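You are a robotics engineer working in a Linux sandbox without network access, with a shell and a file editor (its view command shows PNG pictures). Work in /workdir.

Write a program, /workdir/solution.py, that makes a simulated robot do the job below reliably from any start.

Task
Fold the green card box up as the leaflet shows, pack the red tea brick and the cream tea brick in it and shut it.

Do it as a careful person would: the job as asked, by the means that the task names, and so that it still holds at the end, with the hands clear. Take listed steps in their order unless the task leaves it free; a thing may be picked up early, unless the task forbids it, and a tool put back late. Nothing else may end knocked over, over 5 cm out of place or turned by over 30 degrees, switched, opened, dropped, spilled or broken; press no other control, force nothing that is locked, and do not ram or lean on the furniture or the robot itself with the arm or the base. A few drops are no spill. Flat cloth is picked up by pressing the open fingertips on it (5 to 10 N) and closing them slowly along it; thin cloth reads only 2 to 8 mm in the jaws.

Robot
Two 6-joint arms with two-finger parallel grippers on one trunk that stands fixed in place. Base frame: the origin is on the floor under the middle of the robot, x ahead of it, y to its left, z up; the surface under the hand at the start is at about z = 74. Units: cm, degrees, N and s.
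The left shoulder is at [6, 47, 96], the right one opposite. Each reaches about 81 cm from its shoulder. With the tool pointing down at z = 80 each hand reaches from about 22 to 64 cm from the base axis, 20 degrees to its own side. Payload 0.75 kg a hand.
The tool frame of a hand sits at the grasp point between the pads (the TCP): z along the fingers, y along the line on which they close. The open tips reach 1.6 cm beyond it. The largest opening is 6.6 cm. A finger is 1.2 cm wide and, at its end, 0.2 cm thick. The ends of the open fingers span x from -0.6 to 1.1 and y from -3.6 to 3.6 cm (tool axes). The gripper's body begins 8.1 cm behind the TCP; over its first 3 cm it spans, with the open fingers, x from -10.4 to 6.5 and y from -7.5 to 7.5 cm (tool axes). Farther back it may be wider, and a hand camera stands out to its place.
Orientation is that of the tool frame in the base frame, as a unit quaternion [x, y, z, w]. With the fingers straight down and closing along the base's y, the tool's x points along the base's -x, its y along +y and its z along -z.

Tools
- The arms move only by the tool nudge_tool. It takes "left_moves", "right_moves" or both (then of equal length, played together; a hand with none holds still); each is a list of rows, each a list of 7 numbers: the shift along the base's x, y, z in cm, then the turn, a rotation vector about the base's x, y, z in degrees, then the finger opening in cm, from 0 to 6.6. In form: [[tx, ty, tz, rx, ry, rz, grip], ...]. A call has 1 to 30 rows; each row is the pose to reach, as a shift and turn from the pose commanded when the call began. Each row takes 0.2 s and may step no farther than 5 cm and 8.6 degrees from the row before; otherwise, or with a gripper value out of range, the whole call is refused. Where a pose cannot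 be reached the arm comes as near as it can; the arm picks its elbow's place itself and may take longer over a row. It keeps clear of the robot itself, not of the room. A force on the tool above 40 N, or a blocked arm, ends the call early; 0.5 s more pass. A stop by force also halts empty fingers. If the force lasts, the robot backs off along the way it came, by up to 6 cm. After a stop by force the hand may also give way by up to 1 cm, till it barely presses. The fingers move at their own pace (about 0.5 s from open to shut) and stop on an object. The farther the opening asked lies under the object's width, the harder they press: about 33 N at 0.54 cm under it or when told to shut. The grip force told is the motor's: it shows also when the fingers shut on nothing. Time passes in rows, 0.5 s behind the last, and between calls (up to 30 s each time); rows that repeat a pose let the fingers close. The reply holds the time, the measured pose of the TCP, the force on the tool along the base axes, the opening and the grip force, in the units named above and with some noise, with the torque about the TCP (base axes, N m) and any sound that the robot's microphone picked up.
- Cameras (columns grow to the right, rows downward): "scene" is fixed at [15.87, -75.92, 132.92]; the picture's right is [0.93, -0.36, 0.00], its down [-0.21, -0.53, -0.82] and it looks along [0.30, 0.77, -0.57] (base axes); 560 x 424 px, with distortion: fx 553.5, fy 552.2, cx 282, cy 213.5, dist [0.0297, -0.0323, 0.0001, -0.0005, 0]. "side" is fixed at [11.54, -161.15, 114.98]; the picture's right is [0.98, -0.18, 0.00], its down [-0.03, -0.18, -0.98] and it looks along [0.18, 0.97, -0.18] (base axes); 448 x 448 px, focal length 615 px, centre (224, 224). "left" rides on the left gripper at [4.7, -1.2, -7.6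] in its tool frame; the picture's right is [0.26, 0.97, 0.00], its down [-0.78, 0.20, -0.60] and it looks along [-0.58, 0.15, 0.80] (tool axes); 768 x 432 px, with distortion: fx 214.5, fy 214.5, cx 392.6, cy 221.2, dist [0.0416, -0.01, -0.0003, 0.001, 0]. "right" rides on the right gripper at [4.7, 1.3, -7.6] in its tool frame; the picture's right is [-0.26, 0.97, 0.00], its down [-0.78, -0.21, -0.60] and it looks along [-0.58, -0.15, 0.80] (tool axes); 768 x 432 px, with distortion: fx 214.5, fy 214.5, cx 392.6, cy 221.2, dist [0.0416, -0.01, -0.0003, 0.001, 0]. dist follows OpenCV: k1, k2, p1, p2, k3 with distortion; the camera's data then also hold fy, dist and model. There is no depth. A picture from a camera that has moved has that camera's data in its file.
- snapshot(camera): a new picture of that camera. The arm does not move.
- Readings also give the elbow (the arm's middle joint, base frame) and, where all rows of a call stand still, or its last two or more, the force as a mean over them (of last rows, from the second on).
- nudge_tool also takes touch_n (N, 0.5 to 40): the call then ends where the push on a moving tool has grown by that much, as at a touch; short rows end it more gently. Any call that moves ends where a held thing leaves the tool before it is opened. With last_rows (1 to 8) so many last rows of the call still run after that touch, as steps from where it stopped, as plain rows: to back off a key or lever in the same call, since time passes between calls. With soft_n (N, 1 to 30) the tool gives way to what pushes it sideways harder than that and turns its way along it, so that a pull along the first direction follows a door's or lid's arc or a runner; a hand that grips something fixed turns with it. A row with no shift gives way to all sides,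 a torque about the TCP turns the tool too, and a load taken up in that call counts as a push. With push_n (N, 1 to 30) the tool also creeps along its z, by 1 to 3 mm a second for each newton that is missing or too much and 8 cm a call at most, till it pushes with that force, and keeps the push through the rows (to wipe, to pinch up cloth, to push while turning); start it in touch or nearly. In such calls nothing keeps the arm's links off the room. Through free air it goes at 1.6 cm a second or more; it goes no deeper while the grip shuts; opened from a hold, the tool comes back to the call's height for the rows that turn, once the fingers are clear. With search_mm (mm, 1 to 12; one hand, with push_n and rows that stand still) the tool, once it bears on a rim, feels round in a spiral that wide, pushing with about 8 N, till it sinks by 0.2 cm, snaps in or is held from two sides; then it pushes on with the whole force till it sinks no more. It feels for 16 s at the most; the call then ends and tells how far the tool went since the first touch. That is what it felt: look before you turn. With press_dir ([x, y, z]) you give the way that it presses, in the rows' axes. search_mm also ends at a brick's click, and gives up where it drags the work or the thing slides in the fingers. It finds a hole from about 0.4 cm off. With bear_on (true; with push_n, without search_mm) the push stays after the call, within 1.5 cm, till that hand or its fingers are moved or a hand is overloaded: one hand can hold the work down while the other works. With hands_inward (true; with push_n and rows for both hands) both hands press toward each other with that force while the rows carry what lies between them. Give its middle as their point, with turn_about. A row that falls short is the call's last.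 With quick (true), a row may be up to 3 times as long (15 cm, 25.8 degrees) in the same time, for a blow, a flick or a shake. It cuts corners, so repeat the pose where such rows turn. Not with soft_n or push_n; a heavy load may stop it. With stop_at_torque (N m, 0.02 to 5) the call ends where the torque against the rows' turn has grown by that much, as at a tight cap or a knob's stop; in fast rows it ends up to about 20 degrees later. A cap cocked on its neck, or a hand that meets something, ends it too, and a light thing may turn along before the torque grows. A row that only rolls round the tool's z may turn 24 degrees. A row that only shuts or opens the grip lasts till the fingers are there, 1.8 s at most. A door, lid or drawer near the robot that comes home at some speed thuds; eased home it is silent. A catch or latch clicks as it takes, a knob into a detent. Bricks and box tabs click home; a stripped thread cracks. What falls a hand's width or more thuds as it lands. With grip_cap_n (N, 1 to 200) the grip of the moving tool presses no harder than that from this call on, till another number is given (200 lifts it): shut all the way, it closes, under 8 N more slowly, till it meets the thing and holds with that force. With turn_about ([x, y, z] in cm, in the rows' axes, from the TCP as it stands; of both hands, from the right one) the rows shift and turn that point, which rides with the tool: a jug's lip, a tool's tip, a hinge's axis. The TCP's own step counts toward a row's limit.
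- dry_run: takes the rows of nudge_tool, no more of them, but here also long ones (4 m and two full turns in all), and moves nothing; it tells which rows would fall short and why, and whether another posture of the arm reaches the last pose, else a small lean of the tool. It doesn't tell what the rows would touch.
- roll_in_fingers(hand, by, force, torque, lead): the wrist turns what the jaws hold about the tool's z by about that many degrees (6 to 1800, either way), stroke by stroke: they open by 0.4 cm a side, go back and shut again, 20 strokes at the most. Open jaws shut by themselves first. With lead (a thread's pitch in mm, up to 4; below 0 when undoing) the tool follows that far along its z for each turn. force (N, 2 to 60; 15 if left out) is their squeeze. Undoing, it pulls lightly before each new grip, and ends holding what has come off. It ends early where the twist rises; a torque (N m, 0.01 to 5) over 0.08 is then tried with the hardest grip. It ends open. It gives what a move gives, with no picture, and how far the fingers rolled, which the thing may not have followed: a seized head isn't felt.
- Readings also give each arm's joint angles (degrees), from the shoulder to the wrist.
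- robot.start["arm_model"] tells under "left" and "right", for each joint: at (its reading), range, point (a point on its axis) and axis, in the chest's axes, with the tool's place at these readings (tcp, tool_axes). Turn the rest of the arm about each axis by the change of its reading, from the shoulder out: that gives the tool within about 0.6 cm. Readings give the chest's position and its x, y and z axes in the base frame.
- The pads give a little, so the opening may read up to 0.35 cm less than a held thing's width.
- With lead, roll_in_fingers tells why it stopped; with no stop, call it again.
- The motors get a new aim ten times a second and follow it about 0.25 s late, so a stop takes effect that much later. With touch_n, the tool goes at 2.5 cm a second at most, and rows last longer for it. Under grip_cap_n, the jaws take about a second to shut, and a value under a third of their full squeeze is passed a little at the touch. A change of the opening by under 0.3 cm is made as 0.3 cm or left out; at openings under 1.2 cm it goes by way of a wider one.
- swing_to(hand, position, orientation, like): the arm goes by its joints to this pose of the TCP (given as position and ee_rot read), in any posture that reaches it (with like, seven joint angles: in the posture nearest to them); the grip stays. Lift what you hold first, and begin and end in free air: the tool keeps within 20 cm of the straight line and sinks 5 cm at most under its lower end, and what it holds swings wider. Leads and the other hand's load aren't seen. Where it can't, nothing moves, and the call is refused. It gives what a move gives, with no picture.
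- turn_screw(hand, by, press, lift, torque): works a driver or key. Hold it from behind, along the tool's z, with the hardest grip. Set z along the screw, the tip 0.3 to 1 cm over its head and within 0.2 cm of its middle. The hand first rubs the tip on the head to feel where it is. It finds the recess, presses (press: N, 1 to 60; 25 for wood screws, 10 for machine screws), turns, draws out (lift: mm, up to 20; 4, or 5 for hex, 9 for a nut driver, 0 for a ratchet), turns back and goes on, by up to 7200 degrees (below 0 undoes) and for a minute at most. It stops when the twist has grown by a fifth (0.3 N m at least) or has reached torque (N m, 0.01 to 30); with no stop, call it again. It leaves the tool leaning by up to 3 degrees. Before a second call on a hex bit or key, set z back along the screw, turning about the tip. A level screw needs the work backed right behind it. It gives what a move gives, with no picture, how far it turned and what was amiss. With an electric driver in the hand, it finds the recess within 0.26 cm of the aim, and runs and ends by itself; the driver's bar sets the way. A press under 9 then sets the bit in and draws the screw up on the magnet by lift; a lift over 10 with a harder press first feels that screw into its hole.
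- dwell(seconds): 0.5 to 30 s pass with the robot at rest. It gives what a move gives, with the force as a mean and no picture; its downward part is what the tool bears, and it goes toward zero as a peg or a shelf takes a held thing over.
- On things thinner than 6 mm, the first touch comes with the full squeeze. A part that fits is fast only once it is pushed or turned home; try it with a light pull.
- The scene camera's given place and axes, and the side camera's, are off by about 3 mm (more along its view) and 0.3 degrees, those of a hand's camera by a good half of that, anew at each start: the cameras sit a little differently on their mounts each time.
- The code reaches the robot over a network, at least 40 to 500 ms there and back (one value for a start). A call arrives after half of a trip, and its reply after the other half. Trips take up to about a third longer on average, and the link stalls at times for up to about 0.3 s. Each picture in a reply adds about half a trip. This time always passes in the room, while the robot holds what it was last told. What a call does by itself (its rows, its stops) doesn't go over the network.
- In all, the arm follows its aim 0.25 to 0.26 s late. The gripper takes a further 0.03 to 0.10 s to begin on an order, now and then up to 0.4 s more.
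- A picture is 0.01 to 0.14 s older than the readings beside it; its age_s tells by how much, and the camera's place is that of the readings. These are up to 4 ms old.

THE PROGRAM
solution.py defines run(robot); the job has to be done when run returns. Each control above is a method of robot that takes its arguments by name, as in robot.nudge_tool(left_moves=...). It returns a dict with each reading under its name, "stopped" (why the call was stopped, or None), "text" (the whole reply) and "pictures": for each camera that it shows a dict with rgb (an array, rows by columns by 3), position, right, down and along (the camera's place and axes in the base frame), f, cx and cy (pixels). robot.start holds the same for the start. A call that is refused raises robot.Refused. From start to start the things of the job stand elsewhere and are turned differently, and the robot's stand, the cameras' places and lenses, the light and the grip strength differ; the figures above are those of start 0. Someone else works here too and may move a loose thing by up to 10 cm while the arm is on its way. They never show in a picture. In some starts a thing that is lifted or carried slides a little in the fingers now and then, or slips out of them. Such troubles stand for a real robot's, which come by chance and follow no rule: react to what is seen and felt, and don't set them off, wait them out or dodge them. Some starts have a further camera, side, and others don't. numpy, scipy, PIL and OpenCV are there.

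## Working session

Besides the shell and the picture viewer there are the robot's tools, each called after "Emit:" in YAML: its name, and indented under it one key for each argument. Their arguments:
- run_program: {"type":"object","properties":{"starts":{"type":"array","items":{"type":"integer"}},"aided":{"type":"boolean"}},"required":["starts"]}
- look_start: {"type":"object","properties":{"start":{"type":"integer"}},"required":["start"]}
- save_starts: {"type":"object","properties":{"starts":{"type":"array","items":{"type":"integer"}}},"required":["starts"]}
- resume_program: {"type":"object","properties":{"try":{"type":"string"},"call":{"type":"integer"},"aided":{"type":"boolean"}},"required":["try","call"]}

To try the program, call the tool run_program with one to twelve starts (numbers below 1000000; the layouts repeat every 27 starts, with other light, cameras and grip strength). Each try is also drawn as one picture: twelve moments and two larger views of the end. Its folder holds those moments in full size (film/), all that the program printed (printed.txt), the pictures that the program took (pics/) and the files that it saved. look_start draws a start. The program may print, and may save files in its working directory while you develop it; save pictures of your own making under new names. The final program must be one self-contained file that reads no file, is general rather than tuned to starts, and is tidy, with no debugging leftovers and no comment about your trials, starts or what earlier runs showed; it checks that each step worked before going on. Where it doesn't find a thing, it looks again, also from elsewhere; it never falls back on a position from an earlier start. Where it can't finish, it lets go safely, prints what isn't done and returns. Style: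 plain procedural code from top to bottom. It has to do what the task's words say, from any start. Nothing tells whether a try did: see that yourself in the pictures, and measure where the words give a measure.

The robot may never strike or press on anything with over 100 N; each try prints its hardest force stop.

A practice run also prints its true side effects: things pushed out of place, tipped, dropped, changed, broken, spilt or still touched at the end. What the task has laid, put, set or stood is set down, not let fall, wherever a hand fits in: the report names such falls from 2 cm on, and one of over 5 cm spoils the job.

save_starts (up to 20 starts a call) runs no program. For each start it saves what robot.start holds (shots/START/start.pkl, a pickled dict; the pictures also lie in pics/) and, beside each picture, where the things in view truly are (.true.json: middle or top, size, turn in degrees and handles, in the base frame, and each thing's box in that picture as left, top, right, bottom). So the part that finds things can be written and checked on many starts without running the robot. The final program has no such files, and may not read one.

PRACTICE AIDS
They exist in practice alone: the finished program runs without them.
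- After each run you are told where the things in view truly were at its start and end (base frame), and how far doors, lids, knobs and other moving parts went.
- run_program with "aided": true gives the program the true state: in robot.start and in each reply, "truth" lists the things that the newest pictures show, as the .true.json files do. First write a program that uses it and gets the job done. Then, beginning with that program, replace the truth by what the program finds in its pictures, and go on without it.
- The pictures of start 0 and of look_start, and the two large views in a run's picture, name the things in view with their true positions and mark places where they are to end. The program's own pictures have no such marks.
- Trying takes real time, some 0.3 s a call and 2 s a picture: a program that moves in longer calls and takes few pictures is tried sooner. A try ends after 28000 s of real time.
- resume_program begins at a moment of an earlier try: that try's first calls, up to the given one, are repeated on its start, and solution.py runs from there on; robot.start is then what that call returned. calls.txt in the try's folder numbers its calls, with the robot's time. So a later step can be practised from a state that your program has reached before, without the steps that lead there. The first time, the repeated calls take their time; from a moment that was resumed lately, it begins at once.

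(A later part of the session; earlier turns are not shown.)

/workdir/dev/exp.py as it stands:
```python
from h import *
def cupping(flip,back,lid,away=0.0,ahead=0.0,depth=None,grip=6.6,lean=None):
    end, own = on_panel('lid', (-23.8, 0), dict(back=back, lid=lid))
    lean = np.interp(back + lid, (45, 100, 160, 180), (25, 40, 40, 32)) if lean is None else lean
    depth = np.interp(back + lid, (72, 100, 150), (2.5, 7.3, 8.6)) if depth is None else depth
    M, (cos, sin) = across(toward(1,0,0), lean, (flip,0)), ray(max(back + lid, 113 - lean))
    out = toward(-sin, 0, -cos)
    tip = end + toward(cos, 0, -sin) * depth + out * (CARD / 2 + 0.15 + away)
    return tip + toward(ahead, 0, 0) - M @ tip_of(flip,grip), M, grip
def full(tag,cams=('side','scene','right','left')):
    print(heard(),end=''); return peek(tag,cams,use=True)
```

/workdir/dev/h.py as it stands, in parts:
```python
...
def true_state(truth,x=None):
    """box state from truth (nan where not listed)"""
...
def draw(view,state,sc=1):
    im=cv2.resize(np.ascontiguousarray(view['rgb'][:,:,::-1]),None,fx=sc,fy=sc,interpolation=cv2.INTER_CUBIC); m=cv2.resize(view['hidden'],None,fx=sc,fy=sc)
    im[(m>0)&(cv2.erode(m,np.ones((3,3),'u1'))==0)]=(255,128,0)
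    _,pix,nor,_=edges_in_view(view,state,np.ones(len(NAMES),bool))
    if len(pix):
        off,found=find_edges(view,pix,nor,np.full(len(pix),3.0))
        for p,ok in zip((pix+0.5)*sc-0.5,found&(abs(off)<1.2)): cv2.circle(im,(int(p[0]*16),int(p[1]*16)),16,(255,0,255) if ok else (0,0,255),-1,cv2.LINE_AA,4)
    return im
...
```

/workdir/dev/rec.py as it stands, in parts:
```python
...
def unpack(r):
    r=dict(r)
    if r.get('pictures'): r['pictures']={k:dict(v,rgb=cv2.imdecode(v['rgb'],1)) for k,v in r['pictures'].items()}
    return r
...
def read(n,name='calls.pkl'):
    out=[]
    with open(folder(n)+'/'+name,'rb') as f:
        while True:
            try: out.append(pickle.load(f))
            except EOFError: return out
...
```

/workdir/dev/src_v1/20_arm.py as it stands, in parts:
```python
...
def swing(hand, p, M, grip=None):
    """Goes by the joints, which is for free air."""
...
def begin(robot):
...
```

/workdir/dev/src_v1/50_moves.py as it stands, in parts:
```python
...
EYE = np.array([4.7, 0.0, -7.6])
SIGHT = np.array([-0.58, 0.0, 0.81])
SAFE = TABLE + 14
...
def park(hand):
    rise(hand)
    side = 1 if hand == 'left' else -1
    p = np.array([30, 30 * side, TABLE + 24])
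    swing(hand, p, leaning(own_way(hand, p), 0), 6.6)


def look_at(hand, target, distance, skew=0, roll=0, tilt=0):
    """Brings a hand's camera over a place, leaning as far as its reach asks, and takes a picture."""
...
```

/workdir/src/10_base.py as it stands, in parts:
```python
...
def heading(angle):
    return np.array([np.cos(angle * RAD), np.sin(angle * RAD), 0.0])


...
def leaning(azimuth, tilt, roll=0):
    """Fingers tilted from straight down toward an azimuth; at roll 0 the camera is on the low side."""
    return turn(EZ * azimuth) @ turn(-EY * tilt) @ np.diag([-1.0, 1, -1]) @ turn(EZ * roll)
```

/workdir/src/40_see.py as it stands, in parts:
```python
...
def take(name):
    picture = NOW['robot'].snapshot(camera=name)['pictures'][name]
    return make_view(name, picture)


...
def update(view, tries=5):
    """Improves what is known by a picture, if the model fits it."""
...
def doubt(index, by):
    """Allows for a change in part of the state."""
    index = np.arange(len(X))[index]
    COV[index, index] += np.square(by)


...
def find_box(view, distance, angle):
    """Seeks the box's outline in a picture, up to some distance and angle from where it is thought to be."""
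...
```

```bash
cd /workdir; sed -i 's/SIGHT = np.array(\[-0.58, 0.0, 0.81\])/SIGHT = np.array([-0.34, 0.0, 0.94])/' src/50_moves.py
cat > solution.py <<'EOF'
import sys; sys.path.insert(0,'/workdir/dev')
from exp import *
def run(robot):
    begin(Rec(robot)); V=[]
    for h in HANDS: park(h)
    X[:3]=42,5,0; COV[3:17,3:17]=np.eye(14)*0.01
    v=take('scene'); V.append(v); ok=find_box(v,25,180); doubt(slice(0,3),(1,1,0.5)); out=[]
    bricks=[t for t in NOW['robot'].snapshot(camera='scene')['truth'] if t['name']=='tea brick']
    for h in ('right','left'):
        for u,d,skew,roll,tilt in ((0,22,0,0,0),(4,20,-25,80,20),(-4,20,25,-80,20),(0,22,0,0,35)):
            v=look_at(h,at(u,0,0),d,skew,roll,tilt); V.append(v); ok=update(v); out.append(f"{int(ok)}:{NOW['fit'][0].sum():.0f}/{NOW['fit'][1].sum():.0f}")
        for az in (62,40,15):
            az*=1 if h=='right' else -1; p=ARM[h]['shoulder']+heading(az)*36+EZ*6
            swing(h,p,leaning(az,10),6.6); V.append(take(h))
        for b in bricks:
            c=np.array(b['centre'])
            if min(HANDS,key=lambda k:np.linalg.norm(c-ARM[k]['shoulder']))==h: V.append(look_at(h,c,20))
        park(h)
    print(out); pickle.dump((V,X,COV,ARM,bricks),open('survey.pkl','wb'))
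EOF
```

```text
(no output)
```

Emit:
run_program:
  starts: [17,12,3,6,21,26,0,22]
  aided: true

```text
start 17: the program ran to its end; ended at 90 s after 42 calls; force stops 0; side effects: none; picture: runs/071_start17/film.png
truly, at the start (base frame, cm): green card box middle [37.7, 22.0, 74.1], turned 174.0 degrees; tea brick middle [56.4, -13.1, 74.8], turned 75.0 degrees; green card box inside top [37.7, 21.8, 74.3], turned 174.0 degrees; tea brick middle [52.7, -0.5, 74.8], turned 59.0 degrees; green card box lid flap middle [35.3, -3.3, 74.1], turned to 0.0 degrees (shut 90.0, open 0.0); green card box front wall middle [38.6, 30.9, 74.1], turned to -0.0 degrees (shut 90.0, open 0.0); green card box lid middle [36.0, 4.7, 74.1], turned to 0.0 degrees (shut 90.0, open 0.0); green card box wall top middle [38.8, 33.3, 74.1], turned to -0.0 degrees (shut 90.0, open 0.0); green card box inner wall middle [39.0, 35.7, 74.1], turned to 0.0 degrees (shut 90.0, open 0.0); green card box right lid wing middle [27.3, 5.2, 74.1], turned to 0.0 degrees (shut 90.0, open 0.0); green card box left front ear middle [48.2, 30.2, 74.1], turned to -0.0 degrees (shut 90.0, open 0.0); box leaflet middle [55.4, 44.2, 87.3], turned -47.0 degrees; green card box left side middle [47.4, 21.1, 74.1], turned to 0.0 degrees (shut 90.0, open 0.0); green card box left lid wing middle [44.7, 3.6, 74.1], turned to 0.0 degrees (shut 90.0, open 0.0); green card box right front ear middle [28.9, 32.0, 74.1], turned to -0.0 degrees (shut 90.0, open 0.0); green card box right side middle [28.0, 22.9, 74.1], turned to 0.0 degrees (shut 90.0, open 0.0)
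truly, at the end (base frame, cm): green card box middle [37.7, 22.0, 74.1], turned 174.0 degrees; tea brick middle [56.4, -13.1, 74.8], turned 75.0 degrees; green card box inside top [37.7, 21.8, 74.3], turned 174.0 degrees; tea brick middle [52.7, -0.5, 74.8], turned 59.0 degrees; green card box right front ear middle [28.9, 32.0, 74.1], turned to -0.0 degrees (shut 90.0, open 0.0); green card box right side middle [28.0, 22.9, 74.1], turned to 0.0 degrees (shut 90.0, open 0.0); green card box front wall middle [38.6, 30.9, 74.1], turned to -0.0 degrees (shut 90.0, open 0.0); green card box wall top middle [38.8, 33.3, 74.1], turned to -0.0 degrees (shut 90.0, open 0.0); green card box inner wall middle [39.0, 35.7, 74.1], turned to 0.0 degrees (shut 90.0, open 0.0); green card box right back ear middle [27.2, 14.1, 74.1], turned to 0.0 degrees (shut 90.0, open 0.0); green card box back wall middle [36.8, 13.1, 74.1], turned to -0.0 degrees (shut 90.0, open 0.0); green card box left front ear middle [48.2, 30.2, 74.1], turned to -0.0 degrees (shut 90.0, open 0.0); green card box left side middle [47.4, 21.1, 74.1], turned to 0.0 degrees (shut 90.0, open 0.0); box leaflet middle [55.4, 44.2, 87.3], turned -47.0 degrees; green card box left back ear middle [46.5, 12.2, 74.1], turned to 0.0 degrees (shut 90.0, open 0.0); green card box right lid wing middle [27.3, 5.2, 74.1], turned to 0.0 degrees (shut 90.0, open 0.0)
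truly, parts that move: green card box lid flap turns from 90 (shut) to 0 (open) degrees: 0 at the start, 0 to 0 on the way, 0 at the end; green card box front wall turns from 90 (shut) to 0 (open) degrees: -0 at the start, -0 to -0 on the way, -0 at the end; green card box lid turns from 90 (shut) to 0 (open) degrees: 0 at the start, 0 to 0 on the way, 0 at the end; green card box wall top turns from 90 (shut) to 0 (open) degrees: -0 at the start, -0 to -0 on the way, -0 at the end; green card box inner wall turns from 90 (shut) to 0 (open) degrees: 0 at the start, 0 to 0 on the way, 0 at the end; green card box right lid wing turns from 90 (shut) to 0 (open) degrees: 0 at the start, 0 to 0 on the way, 0 at the end; green card box left front ear turns from 90 (shut) to 0 (open) degrees: -0 at the start, -0 to -0 on the way, -0 at the end; green card box left side turns from 90 (shut) to 0 (open) degrees: 0 at the start, 0 to 0 on the way, 0 at the end
#33 !! ended early: None ["row 10 (row 10: the arm would meet the robot's body; short by 0.3 cm and 1.0 degrees)"]
['1:139/195', '1:183/189', '1:165/249', '1:135/167', '1:241/282', '1:202/233', '1:264/320', '1:33/33']

start 12: the program ran to its end; ended at 97 s after 41 calls; force stops 0; side effects: none; picture: runs/071_start12/film.png
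truly, at the start (base frame, cm): green card box middle [31.3, 13.3, 74.1], turned 56.0 degrees; tea brick middle [51.8, -3.8, 74.8], turned 111.0 degrees; green card box inside top [31.2, 13.4, 74.3], turned 56.0 degrees; tea brick middle [55.3, 10.6, 74.8], turned -129.0 degrees; box leaflet middle [61.9, 37.9, 87.3], turned -62.0 degrees; green card box left front ear middle [33.5, 0.1, 74.1], turned to -0.0 degrees (shut 90.0, open 0.0); green card box right side middle [36.8, 21.3, 74.1], turned to 0.0 degrees (shut 90.0, open 0.0); green card box right front ear middle [44.3, 16.2, 74.1], turned to -0.0 degrees (shut 90.0, open 0.0); green card box right back ear middle [29.4, 26.3, 74.1], turned to 0.0 degrees (shut 90.0, open 0.0); green card box left side middle [25.9, 5.2, 74.1], turned to 0.0 degrees (shut 90.0, open 0.0); green card box inner wall middle [42.7, 5.6, 74.1], turned to 0.0 degrees (shut 90.0, open 0.0); green card box wall top middle [40.7, 6.9, 74.1], turned to -0.0 degrees (shut 90.0, open 0.0); green card box front wall middle [38.8, 8.2, 74.1], turned to -0.0 degrees (shut 90.0, open 0.0); green card box right lid wing middle [21.6, 30.4, 74.1], turned to 0.0 degrees (shut 90.0, open 0.0); green card box back wall middle [23.9, 18.3, 74.1], turned to -0.0 degrees (shut 90.0, open 0.0); green card box left back ear middle [18.5, 10.3, 74.1], turned to 0.0 degrees (shut 90.0, open 0.0)
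truly, at the end (base frame, cm): green card box middle [31.3, 13.3, 74.1], turned 56.0 degrees; tea brick middle [51.8, -3.8, 74.8], turned 111.0 degrees; green card box inside top [31.2, 13.4, 74.3], turned 56.0 degrees; tea brick middle [55.3, 10.6, 74.8], turned -129.0 degrees; green card box right back ear middle [29.4, 26.3, 74.1], turned to 0.0 degrees (shut 90.0, open 0.0); green card box right lid wing middle [21.6, 30.4, 74.1], turned to 0.0 degrees (shut 90.0, open 0.0); green card box right side middle [36.8, 21.3, 74.1], turned to 0.0 degrees (shut 90.0, open 0.0); green card box back wall middle [23.9, 18.3, 74.1], turned to -0.0 degrees (shut 90.0, open 0.0); green card box lid middle [16.9, 23.1, 74.1], turned to 0.0 degrees (shut 90.0, open 0.0); green card box right front ear middle [44.3, 16.2, 74.1], turned to -0.0 degrees (shut 90.0, open 0.0); green card box lid flap middle [10.3, 27.5, 74.1], turned to 0.0 degrees (shut 90.0, open 0.0); green card box left back ear middle [18.5, 10.3, 74.1], turned to 0.0 degrees (shut 90.0, open 0.0); green card box left lid wing middle [11.8, 16.0, 74.1], turned to 0.0 degrees (shut 90.0, open 0.0); green card box front wall middle [38.8, 8.2, 74.1], turned to -0.0 degrees (shut 90.0, open 0.0); green card box left side middle [25.9, 5.2, 74.1], turned to 0.0 degrees (shut 90.0, open 0.0); green card box wall top middle [40.7, 6.9, 74.1], turned to -0.0 degrees (shut 90.0, open 0.0)
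truly, parts that move: green card box left front ear turns from 90 (shut) to 0 (open) degrees: -0 at the start, -0 to -0 on the way, -0 at the end; green card box right side turns from 90 (shut) to 0 (open) degrees: 0 at the start, 0 to 0 on the way, 0 at the end; green card box right front ear turns from 90 (shut) to 0 (open) degrees: -0 at the start, -0 to -0 on the way, -0 at the end; green card box right back ear turns from 90 (shut) to 0 (open) degrees: 0 at the start, 0 to 0 on the way, 0 at the end; green card box left side turns from 90 (shut) to 0 (open) degrees: 0 at the start, 0 to 0 on the way, 0 at the end; green card box inner wall turns from 90 (shut) to 0 (open) degrees: 0 at the start, 0 to 0 on the way, 0 at the end; green card box wall top turns from 90 (shut) to 0 (open) degrees: -0 at the start, -0 to -0 on the way, -0 at the end; green card box front wall turns from 90 (shut) to 0 (open) degrees: -0 at the start, -0 to -0 on the way, -0 at the end
#30 !! ended early: None ["row 1 (row 1: the arm would meet the robot's body; short by 0.5 cm and 1.0 degrees)"]
['1:157/217', '1:131/160', '1:111/190', '1:151/226', '1:173/216', '0:123/238', '1:151/216', '1:125/199']

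start 3: the program ran to its end; ended at 97 s after 42 calls; force stops 0; side effects: none; picture: runs/071_start3/film.png
truly, at the start (base frame, cm): green card box middle [45.7, 4.0, 74.1], turned -22.0 degrees; tea brick middle [48.5, -24.6, 74.8], turned 149.0 degrees; green card box inside top [45.8, 4.1, 74.3], turned -22.0 degrees; tea brick middle [63.7, -20.3, 74.8], turned -175.0 degrees; green card box left side middle [36.7, 7.7, 74.1], turned to 0.0 degrees (shut 90.0, open 0.0); green card box left back ear middle [40.1, 15.9, 74.1], turned to 0.0 degrees (shut 90.0, open 0.0); green card box left front ear middle [33.3, -0.8, 74.1], turned to -0.0 degrees (shut 90.0, open 0.0); green card box back wall middle [49.1, 12.3, 74.1], turned to -0.0 degrees (shut 90.0, open 0.0); green card box front wall middle [42.3, -4.3, 74.1], turned to -0.0 degrees (shut 90.0, open 0.0); green card box left lid wing middle [44.3, 23.7, 74.1], turned to 0.0 degrees (shut 90.0, open 0.0); green card box wall top middle [41.4, -6.5, 74.1], turned to -0.0 degrees (shut 90.0, open 0.0); green card box inner wall middle [40.5, -8.7, 74.1], turned to 0.0 degrees (shut 90.0, open 0.0); green card box lid middle [52.3, 20.1, 74.1], turned to 0.0 degrees (shut 90.0, open 0.0); green card box right side middle [54.7, 0.3, 74.1], turned to 0.0 degrees (shut 90.0, open 0.0); green card box right back ear middle [58.0, 8.6, 74.1], turned to 0.0 degrees (shut 90.0, open 0.0); green card box right front ear middle [51.2, -8.1, 74.1], turned to -0.0 degrees (shut 90.0, open 0.0)
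truly, at the end (base frame, cm): green card box middle [45.7, 4.0, 74.1], turned -22.0 degrees; tea brick middle [48.5, -24.6, 74.8], turned 149.0 degrees; green card box inside top [45.8, 4.1, 74.3], turned -22.0 degrees; tea brick middle [63.7, -20.3, 74.8], turned -175.0 degrees; green card box left lid wing middle [44.3, 23.7, 74.1], turned to 0.0 degrees (shut 90.0, open 0.0); green card box left back ear middle [40.1, 15.9, 74.1], turned to 0.0 degrees (shut 90.0, open 0.0); green card box left side middle [36.7, 7.7, 74.1], turned to 0.0 degrees (shut 90.0, open 0.0); green card box inner wall middle [40.5, -8.7, 74.1], turned to 0.0 degrees (shut 90.0, open 0.0); green card box lid middle [52.3, 20.1, 74.1], turned to 0.0 degrees (shut 90.0, open 0.0); green card box lid flap middle [55.3, 27.5, 74.1], turned to 0.0 degrees (shut 90.0, open 0.0); green card box wall top middle [41.4, -6.5, 74.1], turned to -0.0 degrees (shut 90.0, open 0.0); green card box back wall middle [49.1, 12.3, 74.1], turned to -0.0 degrees (shut 90.0, open 0.0); green card box front wall middle [42.3, -4.3, 74.1], turned to -0.0 degrees (shut 90.0, open 0.0); green card box left front ear middle [33.3, -0.8, 74.1], turned to -0.0 degrees (shut 90.0, open 0.0); green card box right front ear middle [51.2, -8.1, 74.1], turned to -0.0 degrees (shut 90.0, open 0.0); green card box right lid wing middle [60.5, 17.1, 74.1], turned to 0.0 degrees (shut 90.0, open 0.0)
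truly, parts that move: green card box left side turns from 90 (shut) to 0 (open) degrees: 0 at the start, 0 to 0 on the way, 0 at the end; green card box left back ear turns from 90 (shut) to 0 (open) degrees: 0 at the start, 0 to 0 on the way, 0 at the end; green card box left front ear turns from 90 (shut) to 0 (open) degrees: -0 at the start, -0 to -0 on the way, -0 at the end; green card box back wall turns from 90 (shut) to 0 (open) degrees: -0 at the start, -0 to -0 on the way, -0 at the end; green card box front wall turns from 90 (shut) to 0 (open) degrees: -0 at the start, -0 to -0 on the way, -0 at the end; green card box left lid wing turns from 90 (shut) to 0 (open) degrees: 0 at the start, 0 to 0 on the way, 0 at the end; green card box wall top turns from 90 (shut) to 0 (open) degrees: -0 at the start, -0 to -0 on the way, -0 at the end; green card box inner wall turns from 90 (shut) to 0 (open) degrees: 0 at the start, 0 to 0 on the way, 0 at the end
['1:192/231', '1:201/259', '1:190/219', '1:173/225', '1:241/277', '1:157/201', '1:155/158', '1:215/295']

start 6: the program ran to its end; ended at 112 s after 42 calls; force stops 0; side effects: none; picture: runs/071_start6/film.png
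truly, at the start (base frame, cm): green card box middle [37.2, 11.6, 74.1], turned 43.0 degrees; tea brick middle [59.1, 7.7, 74.8], turned -122.0 degrees; green card box inside top [37.1, 11.7, 74.3], turned 43.0 degrees; tea brick middle [57.8, -11.5, 74.8], turned 39.0 degrees; green card box right back ear middle [38.3, 24.7, 74.1], turned to 0.0 degrees (shut 90.0, open 0.0); green card box back wall middle [31.1, 18.2, 74.1], turned to -0.0 degrees (shut 90.0, open 0.0); green card box right lid wing middle [31.6, 30.5, 74.1], turned to 0.0 degrees (shut 90.0, open 0.0); green card box lid middle [25.4, 24.4, 74.1], turned to 0.0 degrees (shut 90.0, open 0.0); green card box right side middle [44.3, 18.2, 74.1], turned to 0.0 degrees (shut 90.0, open 0.0); green card box left back ear middle [24.0, 11.6, 74.1], turned to 0.0 degrees (shut 90.0, open 0.0); green card box left lid wing middle [18.8, 18.7, 74.1], turned to 0.0 degrees (shut 90.0, open 0.0); green card box lid flap middle [20.0, 30.3, 74.1], turned to 0.0 degrees (shut 90.0, open 0.0); green card box left side middle [30.0, 5.0, 74.1], turned to 0.0 degrees (shut 90.0, open 0.0); green card box right front ear middle [50.5, 11.4, 74.1], turned to -0.0 degrees (shut 90.0, open 0.0); green card box front wall middle [43.3, 5.0, 74.1], turned to -0.0 degrees (shut 90.0, open 0.0); green card box wall top middle [44.9, 3.2, 74.1], turned to -0.0 degrees (shut 90.0, open 0.0)
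truly, at the end (base frame, cm): green card box middle [37.2, 11.6, 74.1], turned 43.0 degrees; tea brick middle [59.1, 7.7, 74.8], turned -122.0 degrees; green card box inside top [37.1, 11.7, 74.3], turned 43.0 degrees; tea brick middle [57.8, -11.5, 74.8], turned 39.0 degrees; green card box right lid wing middle [31.6, 30.5, 74.1], turned to 0.0 degrees (shut 90.0, open 0.0); green card box lid middle [25.4, 24.4, 74.1], turned to 0.0 degrees (shut 90.0, open 0.0); green card box lid flap middle [20.0, 30.3, 74.1], turned to 0.0 degrees (shut 90.0, open 0.0); green card box right back ear middle [38.3, 24.7, 74.1], turned to 0.0 degrees (shut 90.0, open 0.0); green card box back wall middle [31.1, 18.2, 74.1], turned to -0.0 degrees (shut 90.0, open 0.0); green card box left lid wing middle [18.8, 18.7, 74.1], turned to 0.0 degrees (shut 90.0, open 0.0); green card box right side middle [44.3, 18.2, 74.1], turned to 0.0 degrees (shut 90.0, open 0.0); green card box left back ear middle [24.0, 11.6, 74.1], turned to 0.0 degrees (shut 90.0, open 0.0); green card box left side middle [30.0, 5.0, 74.1], turned to 0.0 degrees (shut 90.0, open 0.0); box leaflet middle [57.0, 50.4, 87.3], turned -37.0 degrees; green card box right front ear middle [50.5, 11.4, 74.1], turned to -0.0 degrees (shut 90.0, open 0.0); green card box front wall middle [43.3, 5.0, 74.1], turned to -0.0 degrees (shut 90.0, open 0.0)
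truly, parts that move: green card box right back ear turns from 90 (shut) to 0 (open) degrees: 0 at the start, 0 to 0 on the way, 0 at the end; green card box back wall turns from 90 (shut) to 0 (open) degrees: -0 at the start, -0 to -0 on the way, -0 at the end; green card box right lid wing turns from 90 (shut) to 0 (open) degrees: 0 at the start, 0 to 0 on the way, 0 at the end; green card box lid turns from 90 (shut) to 0 (open) degrees: 0 at the start, 0 to 0 on the way, 0 at the end; green card box right side turns from 90 (shut) to 0 (open) degrees: 0 at the start, 0 to 0 on the way, 0 at the end; green card box left back ear turns from 90 (shut) to 0 (open) degrees: 0 at the start, 0 to 0 on the way, 0 at the end; green card box left lid wing turns from 90 (shut) to 0 (open) degrees: 0 at the start, 0 to 0 on the way, 0 at the end; green card box lid flap turns from 90 (shut) to 0 (open) degrees: 0 at the start, 0 to 0 on the way, 0 at the end
#31 !! ended early: None ['row 21 (row 21: joint 6 at its end (1 is at the shoulder); short by 0.8 cm and 3.0 degrees)']
['1:211/266', '1:109/144', '1:161/219', '1:215/276', '1:163/222', '1:117/207', '1:173/254', '1:131/217']

start 21: the program ran to its end; ended at 121 s after 45 calls; force stops 0; side effects: none; picture: runs/071_start21/film.png
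truly, at the start (base frame, cm): green card box middle [37.3, 22.4, 74.1], turned 22.0 degrees; tea brick middle [50.6, 2.3, 74.8], turned -117.0 degrees; green card box inside top [37.3, 22.5, 74.3], turned 22.0 degrees; tea brick middle [42.0, -4.6, 74.8], turned 135.0 degrees; green card box left front ear middle [31.8, 10.2, 74.1], turned to -0.0 degrees (shut 90.0, open 0.0); green card box inner wall middle [42.5, 9.7, 74.1], turned to 0.0 degrees (shut 90.0, open 0.0); green card box wall top middle [41.6, 11.8, 74.1], turned to -0.0 degrees (shut 90.0, open 0.0); box leaflet middle [56.5, 48.4, 87.3], turned -50.0 degrees; green card box front wall middle [40.7, 14.0, 74.1], turned to -0.0 degrees (shut 90.0, open 0.0); green card box right lid wing middle [38.7, 42.0, 74.1], turned to 0.0 degrees (shut 90.0, open 0.0); green card box left side middle [28.3, 18.7, 74.1], turned to 0.0 degrees (shut 90.0, open 0.0); green card box right back ear middle [42.9, 34.3, 74.1], turned to 0.0 degrees (shut 90.0, open 0.0); green card box lid middle [30.7, 38.5, 74.1], turned to 0.0 degrees (shut 90.0, open 0.0); green card box back wall middle [33.9, 30.7, 74.1], turned to -0.0 degrees (shut 90.0, open 0.0); green card box lid flap middle [27.7, 45.9, 74.1], turned to 0.0 degrees (shut 90.0, open 0.0); green card box right front ear middle [49.8, 17.6, 74.1], turned to -0.0 degrees (shut 90.0, open 0.0)
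truly, at the end (base frame, cm): green card box middle [37.3, 22.4, 74.1], turned 22.0 degrees; tea brick middle [50.6, 2.3, 74.8], turned -117.0 degrees; green card box inside top [37.3, 22.5, 74.3], turned 22.0 degrees; tea brick middle [42.0, -4.6, 74.8], turned 135.0 degrees; green card box back wall middle [33.9, 30.7, 74.1], turned to -0.0 degrees (shut 90.0, open 0.0); green card box left back ear middle [25.0, 26.9, 74.1], turned to 0.0 degrees (shut 90.0, open 0.0); green card box lid middle [30.7, 38.5, 74.1], turned to 0.0 degrees (shut 90.0, open 0.0); green card box left lid wing middle [22.6, 35.4, 74.1], turned to 0.0 degrees (shut 90.0, open 0.0); green card box left side middle [28.3, 18.7, 74.1], turned to 0.0 degrees (shut 90.0, open 0.0); green card box right back ear middle [42.9, 34.3, 74.1], turned to 0.0 degrees (shut 90.0, open 0.0); green card box right lid wing middle [38.7, 42.0, 74.1], turned to 0.0 degrees (shut 90.0, open 0.0); green card box lid flap middle [27.7, 45.9, 74.1], turned to 0.0 degrees (shut 90.0, open 0.0); green card box right side middle [46.3, 26.0, 74.1], turned to 0.0 degrees (shut 90.0, open 0.0); green card box front wall middle [40.7, 14.0, 74.1], turned to -0.0 degrees (shut 90.0, open 0.0); green card box left front ear middle [31.8, 10.2, 74.1], turned to -0.0 degrees (shut 90.0, open 0.0); green card box wall top middle [41.6, 11.8, 74.1], turned to -0.0 degrees (shut 90.0, open 0.0)
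truly, parts that move: green card box left front ear turns from 90 (shut) to 0 (open) degrees: -0 at the start, -0 to -0 on the way, -0 at the end; green card box inner wall turns from 90 (shut) to 0 (open) degrees: 0 at the start, 0 to 0 on the way, 0 at the end; green card box wall top turns from 90 (shut) to 0 (open) degrees: -0 at the start, -0 to -0 on the way, -0 at the end; green card box front wall turns from 90 (shut) to 0 (open) degrees: -0 at the start, -0 to -0 on the way, -0 at the end; green card box right lid wing turns from 90 (shut) to 0 (open) degrees: 0 at the start, 0 to 0 on the way, 0 at the end; green card box left side turns from 90 (shut) to 0 (open) degrees: 0 at the start, 0 to 0 on the way, 0 at the end; green card box right back ear turns from 90 (shut) to 0 (open) degrees: 0 at the start, 0 to 0 on the way, 0 at the end; green card box lid turns from 90 (shut) to 0 (open) degrees: 0 at the start, 0 to 0 on the way, 0 at the end
#33 !! ended early: None ["row 19 (row 19: the arm would meet the robot's body; short by 0.5 cm and 5.0 degrees)"]
['1:190/233', '1:152/179', '1:191/203', '1:209/228', '1:172/196', '1:135/167', '1:155/226', '1:163/177']

start 26: the program ran to its end; ended at 124 s after 44 calls; force stops 0; side effects: none; picture: runs/071_start26/film.png
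truly, at the start (base frame, cm): green card box middle [34.7, 14.0, 74.1], turned 62.0 degrees; tea brick middle [53.5, -14.7, 74.8], turned 51.0 degrees; green card box inside top [34.5, 14.0, 74.3], turned 62.0 degrees; tea brick middle [62.1, 17.1, 74.8], turned 143.0 degrees; green card box right side middle [39.3, 22.5, 74.1], turned to 0.0 degrees (shut 90.0, open 0.0); green card box right back ear middle [31.5, 26.7, 74.1], turned to 0.0 degrees (shut 90.0, open 0.0); green card box back wall middle [26.8, 18.2, 74.1], turned to -0.0 degrees (shut 90.0, open 0.0); green card box right front ear middle [47.3, 18.1, 74.1], turned to -0.0 degrees (shut 90.0, open 0.0); green card box front wall middle [42.6, 9.7, 74.1], turned to -0.0 degrees (shut 90.0, open 0.0); green card box wall top middle [44.7, 8.5, 74.1], turned to 0.0 degrees (shut 90.0, open 0.0); green card box left side middle [30.1, 5.4, 74.1], turned to 0.0 degrees (shut 90.0, open 0.0); green card box right lid wing middle [23.3, 30.1, 74.1], turned to 0.0 degrees (shut 90.0, open 0.0); green card box inner wall middle [46.8, 7.4, 74.1], turned to 0.0 degrees (shut 90.0, open 0.0); green card box lid middle [19.4, 22.3, 74.1], turned to 0.0 degrees (shut 90.0, open 0.0); green card box left back ear middle [22.3, 9.7, 74.1], turned to 0.0 degrees (shut 90.0, open 0.0); green card box left front ear middle [38.1, 1.1, 74.1], turned to -0.0 degrees (shut 90.0, open 0.0)
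truly, at the end (base frame, cm): green card box middle [34.7, 14.0, 74.1], turned 62.0 degrees; tea brick middle [53.5, -14.7, 74.8], turned 51.0 degrees; green card box inside top [34.5, 14.0, 74.3], turned 62.0 degrees; tea brick middle [62.1, 17.1, 74.8], turned 143.0 degrees; green card box right back ear middle [31.5, 26.7, 74.1], turned to 0.0 degrees (shut 90.0, open 0.0); green card box right lid wing middle [23.3, 30.1, 74.1], turned to 0.0 degrees (shut 90.0, open 0.0); green card box back wall middle [26.8, 18.2, 74.1], turned to -0.0 degrees (shut 90.0, open 0.0); green card box right side middle [39.3, 22.5, 74.1], turned to 0.0 degrees (shut 90.0, open 0.0); green card box lid middle [19.4, 22.3, 74.1], turned to 0.0 degrees (shut 90.0, open 0.0); green card box lid flap middle [12.3, 26.1, 74.1], turned to 0.0 degrees (shut 90.0, open 0.0); green card box left lid wing middle [15.0, 14.7, 74.1], turned to 0.0 degrees (shut 90.0, open 0.0); green card box left back ear middle [22.3, 9.7, 74.1], turned to 0.0 degrees (shut 90.0, open 0.0); green card box right front ear middle [47.3, 18.1, 74.1], turned to -0.0 degrees (shut 90.0, open 0.0); green card box front wall middle [42.6, 9.7, 74.1], turned to -0.0 degrees (shut 90.0, open 0.0); green card box left side middle [30.1, 5.4, 74.1], turned to 0.0 degrees (shut 90.0, open 0.0); green card box wall top middle [44.7, 8.5, 74.1], turned to 0.0 degrees (shut 90.0, open 0.0)
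truly, parts that move: green card box right side turns from 90 (shut) to 0 (open) degrees: 0 at the start, 0 to 0 on the way, 0 at the end; green card box right back ear turns from 90 (shut) to 0 (open) degrees: 0 at the start, 0 to 0 on the way, 0 at the end; green card box back wall turns from 90 (shut) to 0 (open) degrees: -0 at the start, -0 to -0 on the way, -0 at the end; green card box right front ear turns from 90 (shut) to 0 (open) degrees: -0 at the start, -0 to -0 on the way, -0 at the end; green card box front wall turns from 90 (shut) to 0 (open) degrees: -0 at the start, -0 to -0 on the way, -0 at the end; green card box wall top turns from 90 (shut) to 0 (open) degrees: 0 at the start, 0 to 0 on the way, 0 at the end; green card box left side turns from 90 (shut) to 0 (open) degrees: 0 at the start, 0 to 0 on the way, 0 at the end; green card box right lid wing turns from 90 (shut) to 0 (open) degrees: 0 at the start, 0 to 0 on the way, 0 at the end
#32 !! ended early: None ['row 20 (row 20: joint 4, 6 at its end (1 is at the shoulder); short by 0.3 cm and 5.0 degrees)']
['1:142/219', '1:141/169', '1:100/164', '1:156/210', '1:165/201', '1:161/251', '1:199/251', '1:199/219']

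start 0: the program ran to its end; ended at 91 s after 41 calls; force stops 0; side effects: none; picture: runs/071_start0/film.png
truly, at the start (base frame, cm): green card box middle [45.2, 8.4, 74.1], turned 165.0 degrees; tea brick middle [38.1, -31.0, 74.8], turned -2.0 degrees; green card box inside top [45.1, 8.3, 74.3], turned 165.0 degrees; tea brick middle [57.0, -30.6, 74.8], turned 46.0 degrees; green card box right side middle [35.8, 11.0, 74.1], turned to 0.0 degrees (shut 90.0, open 0.0); green card box right front ear middle [38.3, 19.8, 74.1], turned to -0.0 degrees (shut 90.0, open 0.0); green card box right back ear middle [33.5, 2.4, 74.1], turned to 0.0 degrees (shut 90.0, open 0.0); green card box front wall middle [47.6, 17.1, 74.1], turned to -0.0 degrees (shut 90.0, open 0.0); green card box back wall middle [42.8, -0.2, 74.1], turned to -0.0 degrees (shut 90.0, open 0.0); green card box wall top middle [48.2, 19.4, 74.1], turned to -0.0 degrees (shut 90.0, open 0.0); green card box inner wall middle [48.8, 21.7, 74.1], turned to 0.0 degrees (shut 90.0, open 0.0); green card box right lid wing middle [32.1, -6.3, 74.1], turned to 0.0 degrees (shut 90.0, open 0.0); green card box lid middle [40.6, -8.4, 74.1], turned to 0.0 degrees (shut 90.0, open 0.0); green card box left side middle [54.6, 5.8, 74.1], turned to 0.0 degrees (shut 90.0, open 0.0); green card box lid flap middle [38.5, -16.1, 74.1], turned to 0.0 degrees (shut 90.0, open 0.0); green card box left front ear middle [57.0, 14.7, 74.1], turned to -0.0 degrees (shut 90.0, open 0.0)
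truly, at the end (base frame, cm): green card box middle [45.2, 8.4, 74.1], turned 165.0 degrees; tea brick middle [38.1, -31.0, 74.8], turned -2.0 degrees; green card box inside top [45.1, 8.3, 74.3], turned 165.0 degrees; tea brick middle [57.0, -30.6, 74.8], turned 46.0 degrees; green card box right front ear middle [38.3, 19.8, 74.1], turned to -0.0 degrees (shut 90.0, open 0.0); green card box lid flap middle [38.5, -16.1, 74.1], turned to 0.0 degrees (shut 90.0, open 0.0); green card box right side middle [35.8, 11.0, 74.1], turned to 0.0 degrees (shut 90.0, open 0.0); green card box inner wall middle [48.8, 21.7, 74.1], turned to 0.0 degrees (shut 90.0, open 0.0); green card box wall top middle [48.2, 19.4, 74.1], turned to -0.0 degrees (shut 90.0, open 0.0); green card box front wall middle [47.6, 17.1, 74.1], turned to -0.0 degrees (shut 90.0, open 0.0); green card box right lid wing middle [32.1, -6.3, 74.1], turned to 0.0 degrees (shut 90.0, open 0.0); green card box lid middle [40.6, -8.4, 74.1], turned to 0.0 degrees (shut 90.0, open 0.0); green card box left lid wing middle [48.9, -10.9, 74.1], turned to 0.0 degrees (shut 90.0, open 0.0); green card box right back ear middle [33.5, 2.4, 74.1], turned to 0.0 degrees (shut 90.0, open 0.0); green card box left front ear middle [57.0, 14.7, 74.1], turned to -0.0 degrees (shut 90.0, open 0.0); green card box back wall middle [42.8, -0.2, 74.1], turned to -0.0 degrees (shut 90.0, open 0.0)
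truly, parts that move: green card box right side turns from 90 (shut) to 0 (open) degrees: 0 at the start, 0 to 0 on the way, 0 at the end; green card box right front ear turns from 90 (shut) to 0 (open) degrees: -0 at the start, -0 to -0 on the way, -0 at the end; green card box right back ear turns from 90 (shut) to 0 (open) degrees: 0 at the start, 0 to 0 on the way, 0 at the end; green card box front wall turns from 90 (shut) to 0 (open) degrees: -0 at the start, -0 to -0 on the way, -0 at the end; green card box back wall turns from 90 (shut) to 0 (open) degrees: -0 at the start, -0 to -0 on the way, -0 at the end; green card box wall top turns from 90 (shut) to 0 (open) degrees: -0 at the start, -0 to -0 on the way, -0 at the end; green card box inner wall turns from 90 (shut) to 0 (open) degrees: 0 at the start, 0 to 0 on the way, 0 at the end; green card box right lid wing turns from 90 (shut) to 0 (open) degrees: 0 at the start, 0 to 0 on the way, 0 at the end
['1:171/227', '1:172/229', '1:159/195', '1:128/166', '1:268/312', '1:178/223', '1:235/335', '1:280/339']

start 22: the program ran to its end; ended at 97 s after 42 calls; force stops 0; side effects: none; picture: runs/071_start22/film.png
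truly, at the start (base frame, cm): green card box middle [45.1, 0.4, 74.1], turned 15.0 degrees; tea brick middle [37.4, -23.5, 74.8], turned 120.0 degrees; green card box inside top [45.1, 0.5, 74.3], turned 15.0 degrees; tea brick middle [65.0, -18.9, 74.8], turned -94.0 degrees; green card box inner wall middle [48.7, -12.9, 74.1], turned to 0.0 degrees (shut 90.0, open 0.0); green card box left back ear middle [33.5, 6.5, 74.1], turned to 0.0 degrees (shut 90.0, open 0.0); green card box wall top middle [48.1, -10.6, 74.1], turned to -0.0 degrees (shut 90.0, open 0.0); green card box left front ear middle [38.1, -10.9, 74.1], turned to -0.0 degrees (shut 90.0, open 0.0); green card box back wall middle [42.8, 9.1, 74.1], turned to -0.0 degrees (shut 90.0, open 0.0); green card box left side middle [35.8, -2.1, 74.1], turned to 0.0 degrees (shut 90.0, open 0.0); green card box left lid wing middle [32.1, 15.2, 74.1], turned to 0.0 degrees (shut 90.0, open 0.0); green card box front wall middle [47.5, -8.3, 74.1], turned to -0.0 degrees (shut 90.0, open 0.0); green card box lid middle [40.6, 17.2, 74.1], turned to 0.0 degrees (shut 90.0, open 0.0); green card box right front ear middle [56.9, -5.9, 74.1], turned to -0.0 degrees (shut 90.0, open 0.0); green card box right back ear middle [52.2, 11.5, 74.1], turned to 0.0 degrees (shut 90.0, open 0.0); green card box lid flap middle [38.6, 24.9, 74.1], turned to 0.0 degrees (shut 90.0, open 0.0)
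truly, at the end (base frame, cm): green card box middle [45.1, 0.4, 74.1], turned 15.0 degrees; tea brick middle [37.4, -23.5, 74.8], turned 120.0 degrees; green card box inside top [45.1, 0.5, 74.3], turned 15.0 degrees; tea brick middle [65.0, -18.9, 74.8], turned -94.0 degrees; green card box lid flap middle [38.6, 24.9, 74.1], turned to 0.0 degrees (shut 90.0, open 0.0); green card box left lid wing middle [32.1, 15.2, 74.1], turned to 0.0 degrees (shut 90.0, open 0.0); green card box lid middle [40.6, 17.2, 74.1], turned to 0.0 degrees (shut 90.0, open 0.0); green card box left front ear middle [38.1, -10.9, 74.1], turned to -0.0 degrees (shut 90.0, open 0.0); green card box right lid wing middle [49.0, 19.7, 74.1], turned to 0.0 degrees (shut 90.0, open 0.0); green card box left back ear middle [33.5, 6.5, 74.1], turned to 0.0 degrees (shut 90.0, open 0.0); green card box back wall middle [42.8, 9.1, 74.1], turned to -0.0 degrees (shut 90.0, open 0.0); green card box inner wall middle [48.7, -12.9, 74.1], turned to 0.0 degrees (shut 90.0, open 0.0); green card box wall top middle [48.1, -10.6, 74.1], turned to -0.0 degrees (shut 90.0, open 0.0); green card box front wall middle [47.5, -8.3, 74.1], turned to -0.0 degrees (shut 90.0, open 0.0); green card box right back ear middle [52.2, 11.5, 74.1], turned to 0.0 degrees (shut 90.0, open 0.0); green card box left side middle [35.8, -2.1, 74.1], turned to 0.0 degrees (shut 90.0, open 0.0)
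truly, parts that move: green card box inner wall turns from 90 (shut) to 0 (open) degrees: 0 at the start, 0 to 0 on the way, 0 at the end; green card box left back ear turns from 90 (shut) to 0 (open) degrees: 0 at the start, 0 to 0 on the way, 0 at the end; green card box wall top turns from 90 (shut) to 0 (open) degrees: -0 at the start, -0 to -0 on the way, -0 at the end; green card box left front ear turns from 90 (shut) to 0 (open) degrees: -0 at the start, -0 to -0 on the way, -0 at the end; green card box back wall turns from 90 (shut) to 0 (open) degrees: -0 at the start, -0 to -0 on the way, -0 at the end; green card box left side turns from 90 (shut) to 0 (open) degrees: 0 at the start, 0 to 0 on the way, 0 at the end; green card box left lid wing turns from 90 (shut) to 0 (open) degrees: 0 at the start, 0 to 0 on the way, 0 at the end; green card box front wall turns from 90 (shut) to 0 (open) degrees: -0 at the start, -0 to -0 on the way, -0 at the end
#12 !! ended early: None ['row 24 (row 24: joint 6 at its end (1 is at the shoulder); short by 1.2 cm and 3.0 degrees)']
#34 !! ended early: None ['row 8 (row 8: joint 4 at its end (1 is at the shoulder); short by 1.1 cm and 5.0 degrees)']
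['1:261/292', '1:140/156', '1:213/246', '1:190/300', '1:178/202', '1:132/165', '1:183/248', '1:185/212']
```

```bash
cd /workdir/dev; cat > ts.py <<'EOF'
from h import *
def load(s,run=71):
    V,x,cov,arm,bricks=pickle.load(open(f'/workdir/runs/{run:03d}_start{s}/survey.pkl','rb'))
    X[:]=x; COV[:]=cov; ARM.update(arm); return V,bricks
EOF
python - <<'EOF'
from ts import *
st=unpack(read('71_22')[0][2]); print([j for j in st['arm_model']['left']['range']])
for s,n in ((22,12),(22,34),(6,31),(26,32),(17,33),(12,30),(21,33)):
    L=read(f'71_{s}'); h=[k for k in L[n][1] if 'moves' in k][0][:-6]
    prev=[x for x in L[:n] if 'left_position' in x[2]][-1]
    print(s,n,h,len(L[n][1][h+'_moves']),prev[2][h+'_joint angles'],'->',L[n][2][h+'_joint angles'],L[n][2][h+'_position'])
for s in (17,12,3,6,21,26,0,22):
    V,b=load(s); T=true_state(read(f'71_{s}')[0][2]['truth'])[0]
    print(s,(X-T)[:3],np.sqrt(np.diag(COV))[:3],X[17:29].round(1),X[29:32],X[35:38])
V,b=load(12); ims=[draw(V[k],X)[::-1,::-1] for k in (3,9,10,11)]
V,b=load(22); ims+=[draw(V[k],X)[::-1,::-1] for k in (4,12)]
cv2.imwrite('/workdir/v.png',np.vstack([np.hstack(ims[k:k+2]) for k in range(0,len(ims)-1,2)]))
EOF
```

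```text
[[-175.0, 175.0], [-104.0, 70.0], [0.0, 0.0], [2.0, 178.0], [-175.0, 175.0], [-105.0, 126.0], [-175.0, 175.0]]
22 12 right 25 [47.6, 48.8, 0.0, 56.4, 10.1, 58.3, -116.0] -> [50.5, 27.9, 0.0, 125.9, 170.1, 33.8, -174.6] [36.13, -7.44, 82.74]
22 34 left 9 [51.0, 29.2, 0.0, 119.4, 139.9, 37.6, -116.6] -> [49.2, 27.6, 0.0, 128.2, 174.9, 36.0, -172.2] [37.06, 9.4, 82.52]
6 31 left 24 [58.9, 13.9, 0.0, 119.8, -21.9, 33.4, 133.5] -> [49.7, 19.3, 0.0, 152.8, -161.7, 53.9, 175.0] [33.47, 22.46, 83.11]
26 32 left 21 [51.2, 17.3, 0.0, 154.4, -139.8, 56.2, -98.5] -> [48.4, 20.3, 0.0, 163.3, -175.6, 64.7, -174.0] [27.98, 24.29, 82.47]
17 33 left 30 [53.2, 13.9, 0.0, 119.8, -22.5, 33.9, 135.0] -> [51.4, 15.3, 0.0, 128.2, 10.8, 40.1, 143.5] [23.07, 21.74, 79.46]
12 30 left 30 [68.3, 6.6, 0.0, 130.8, -27.0, 28.3, 139.3] -> [68.0, 7.1, 0.0, 131.2, -22.3, 29.5, 132.0] [22.31, 16.59, 83.58]
21 33 left 23 [40.2, 17.8, 0.0, 161.1, -137.0, 60.6, -93.1] -> [37.8, 22.0, 0.0, 169.1, -170.6, 70.8, -163.8] [30.01, 32.26, 82.1]Traceback (most recent call last):
  File "<stdin>", line 9, in <module>
ValueError: operands could not be broadcast together with shapes (53,) (17,) 
```

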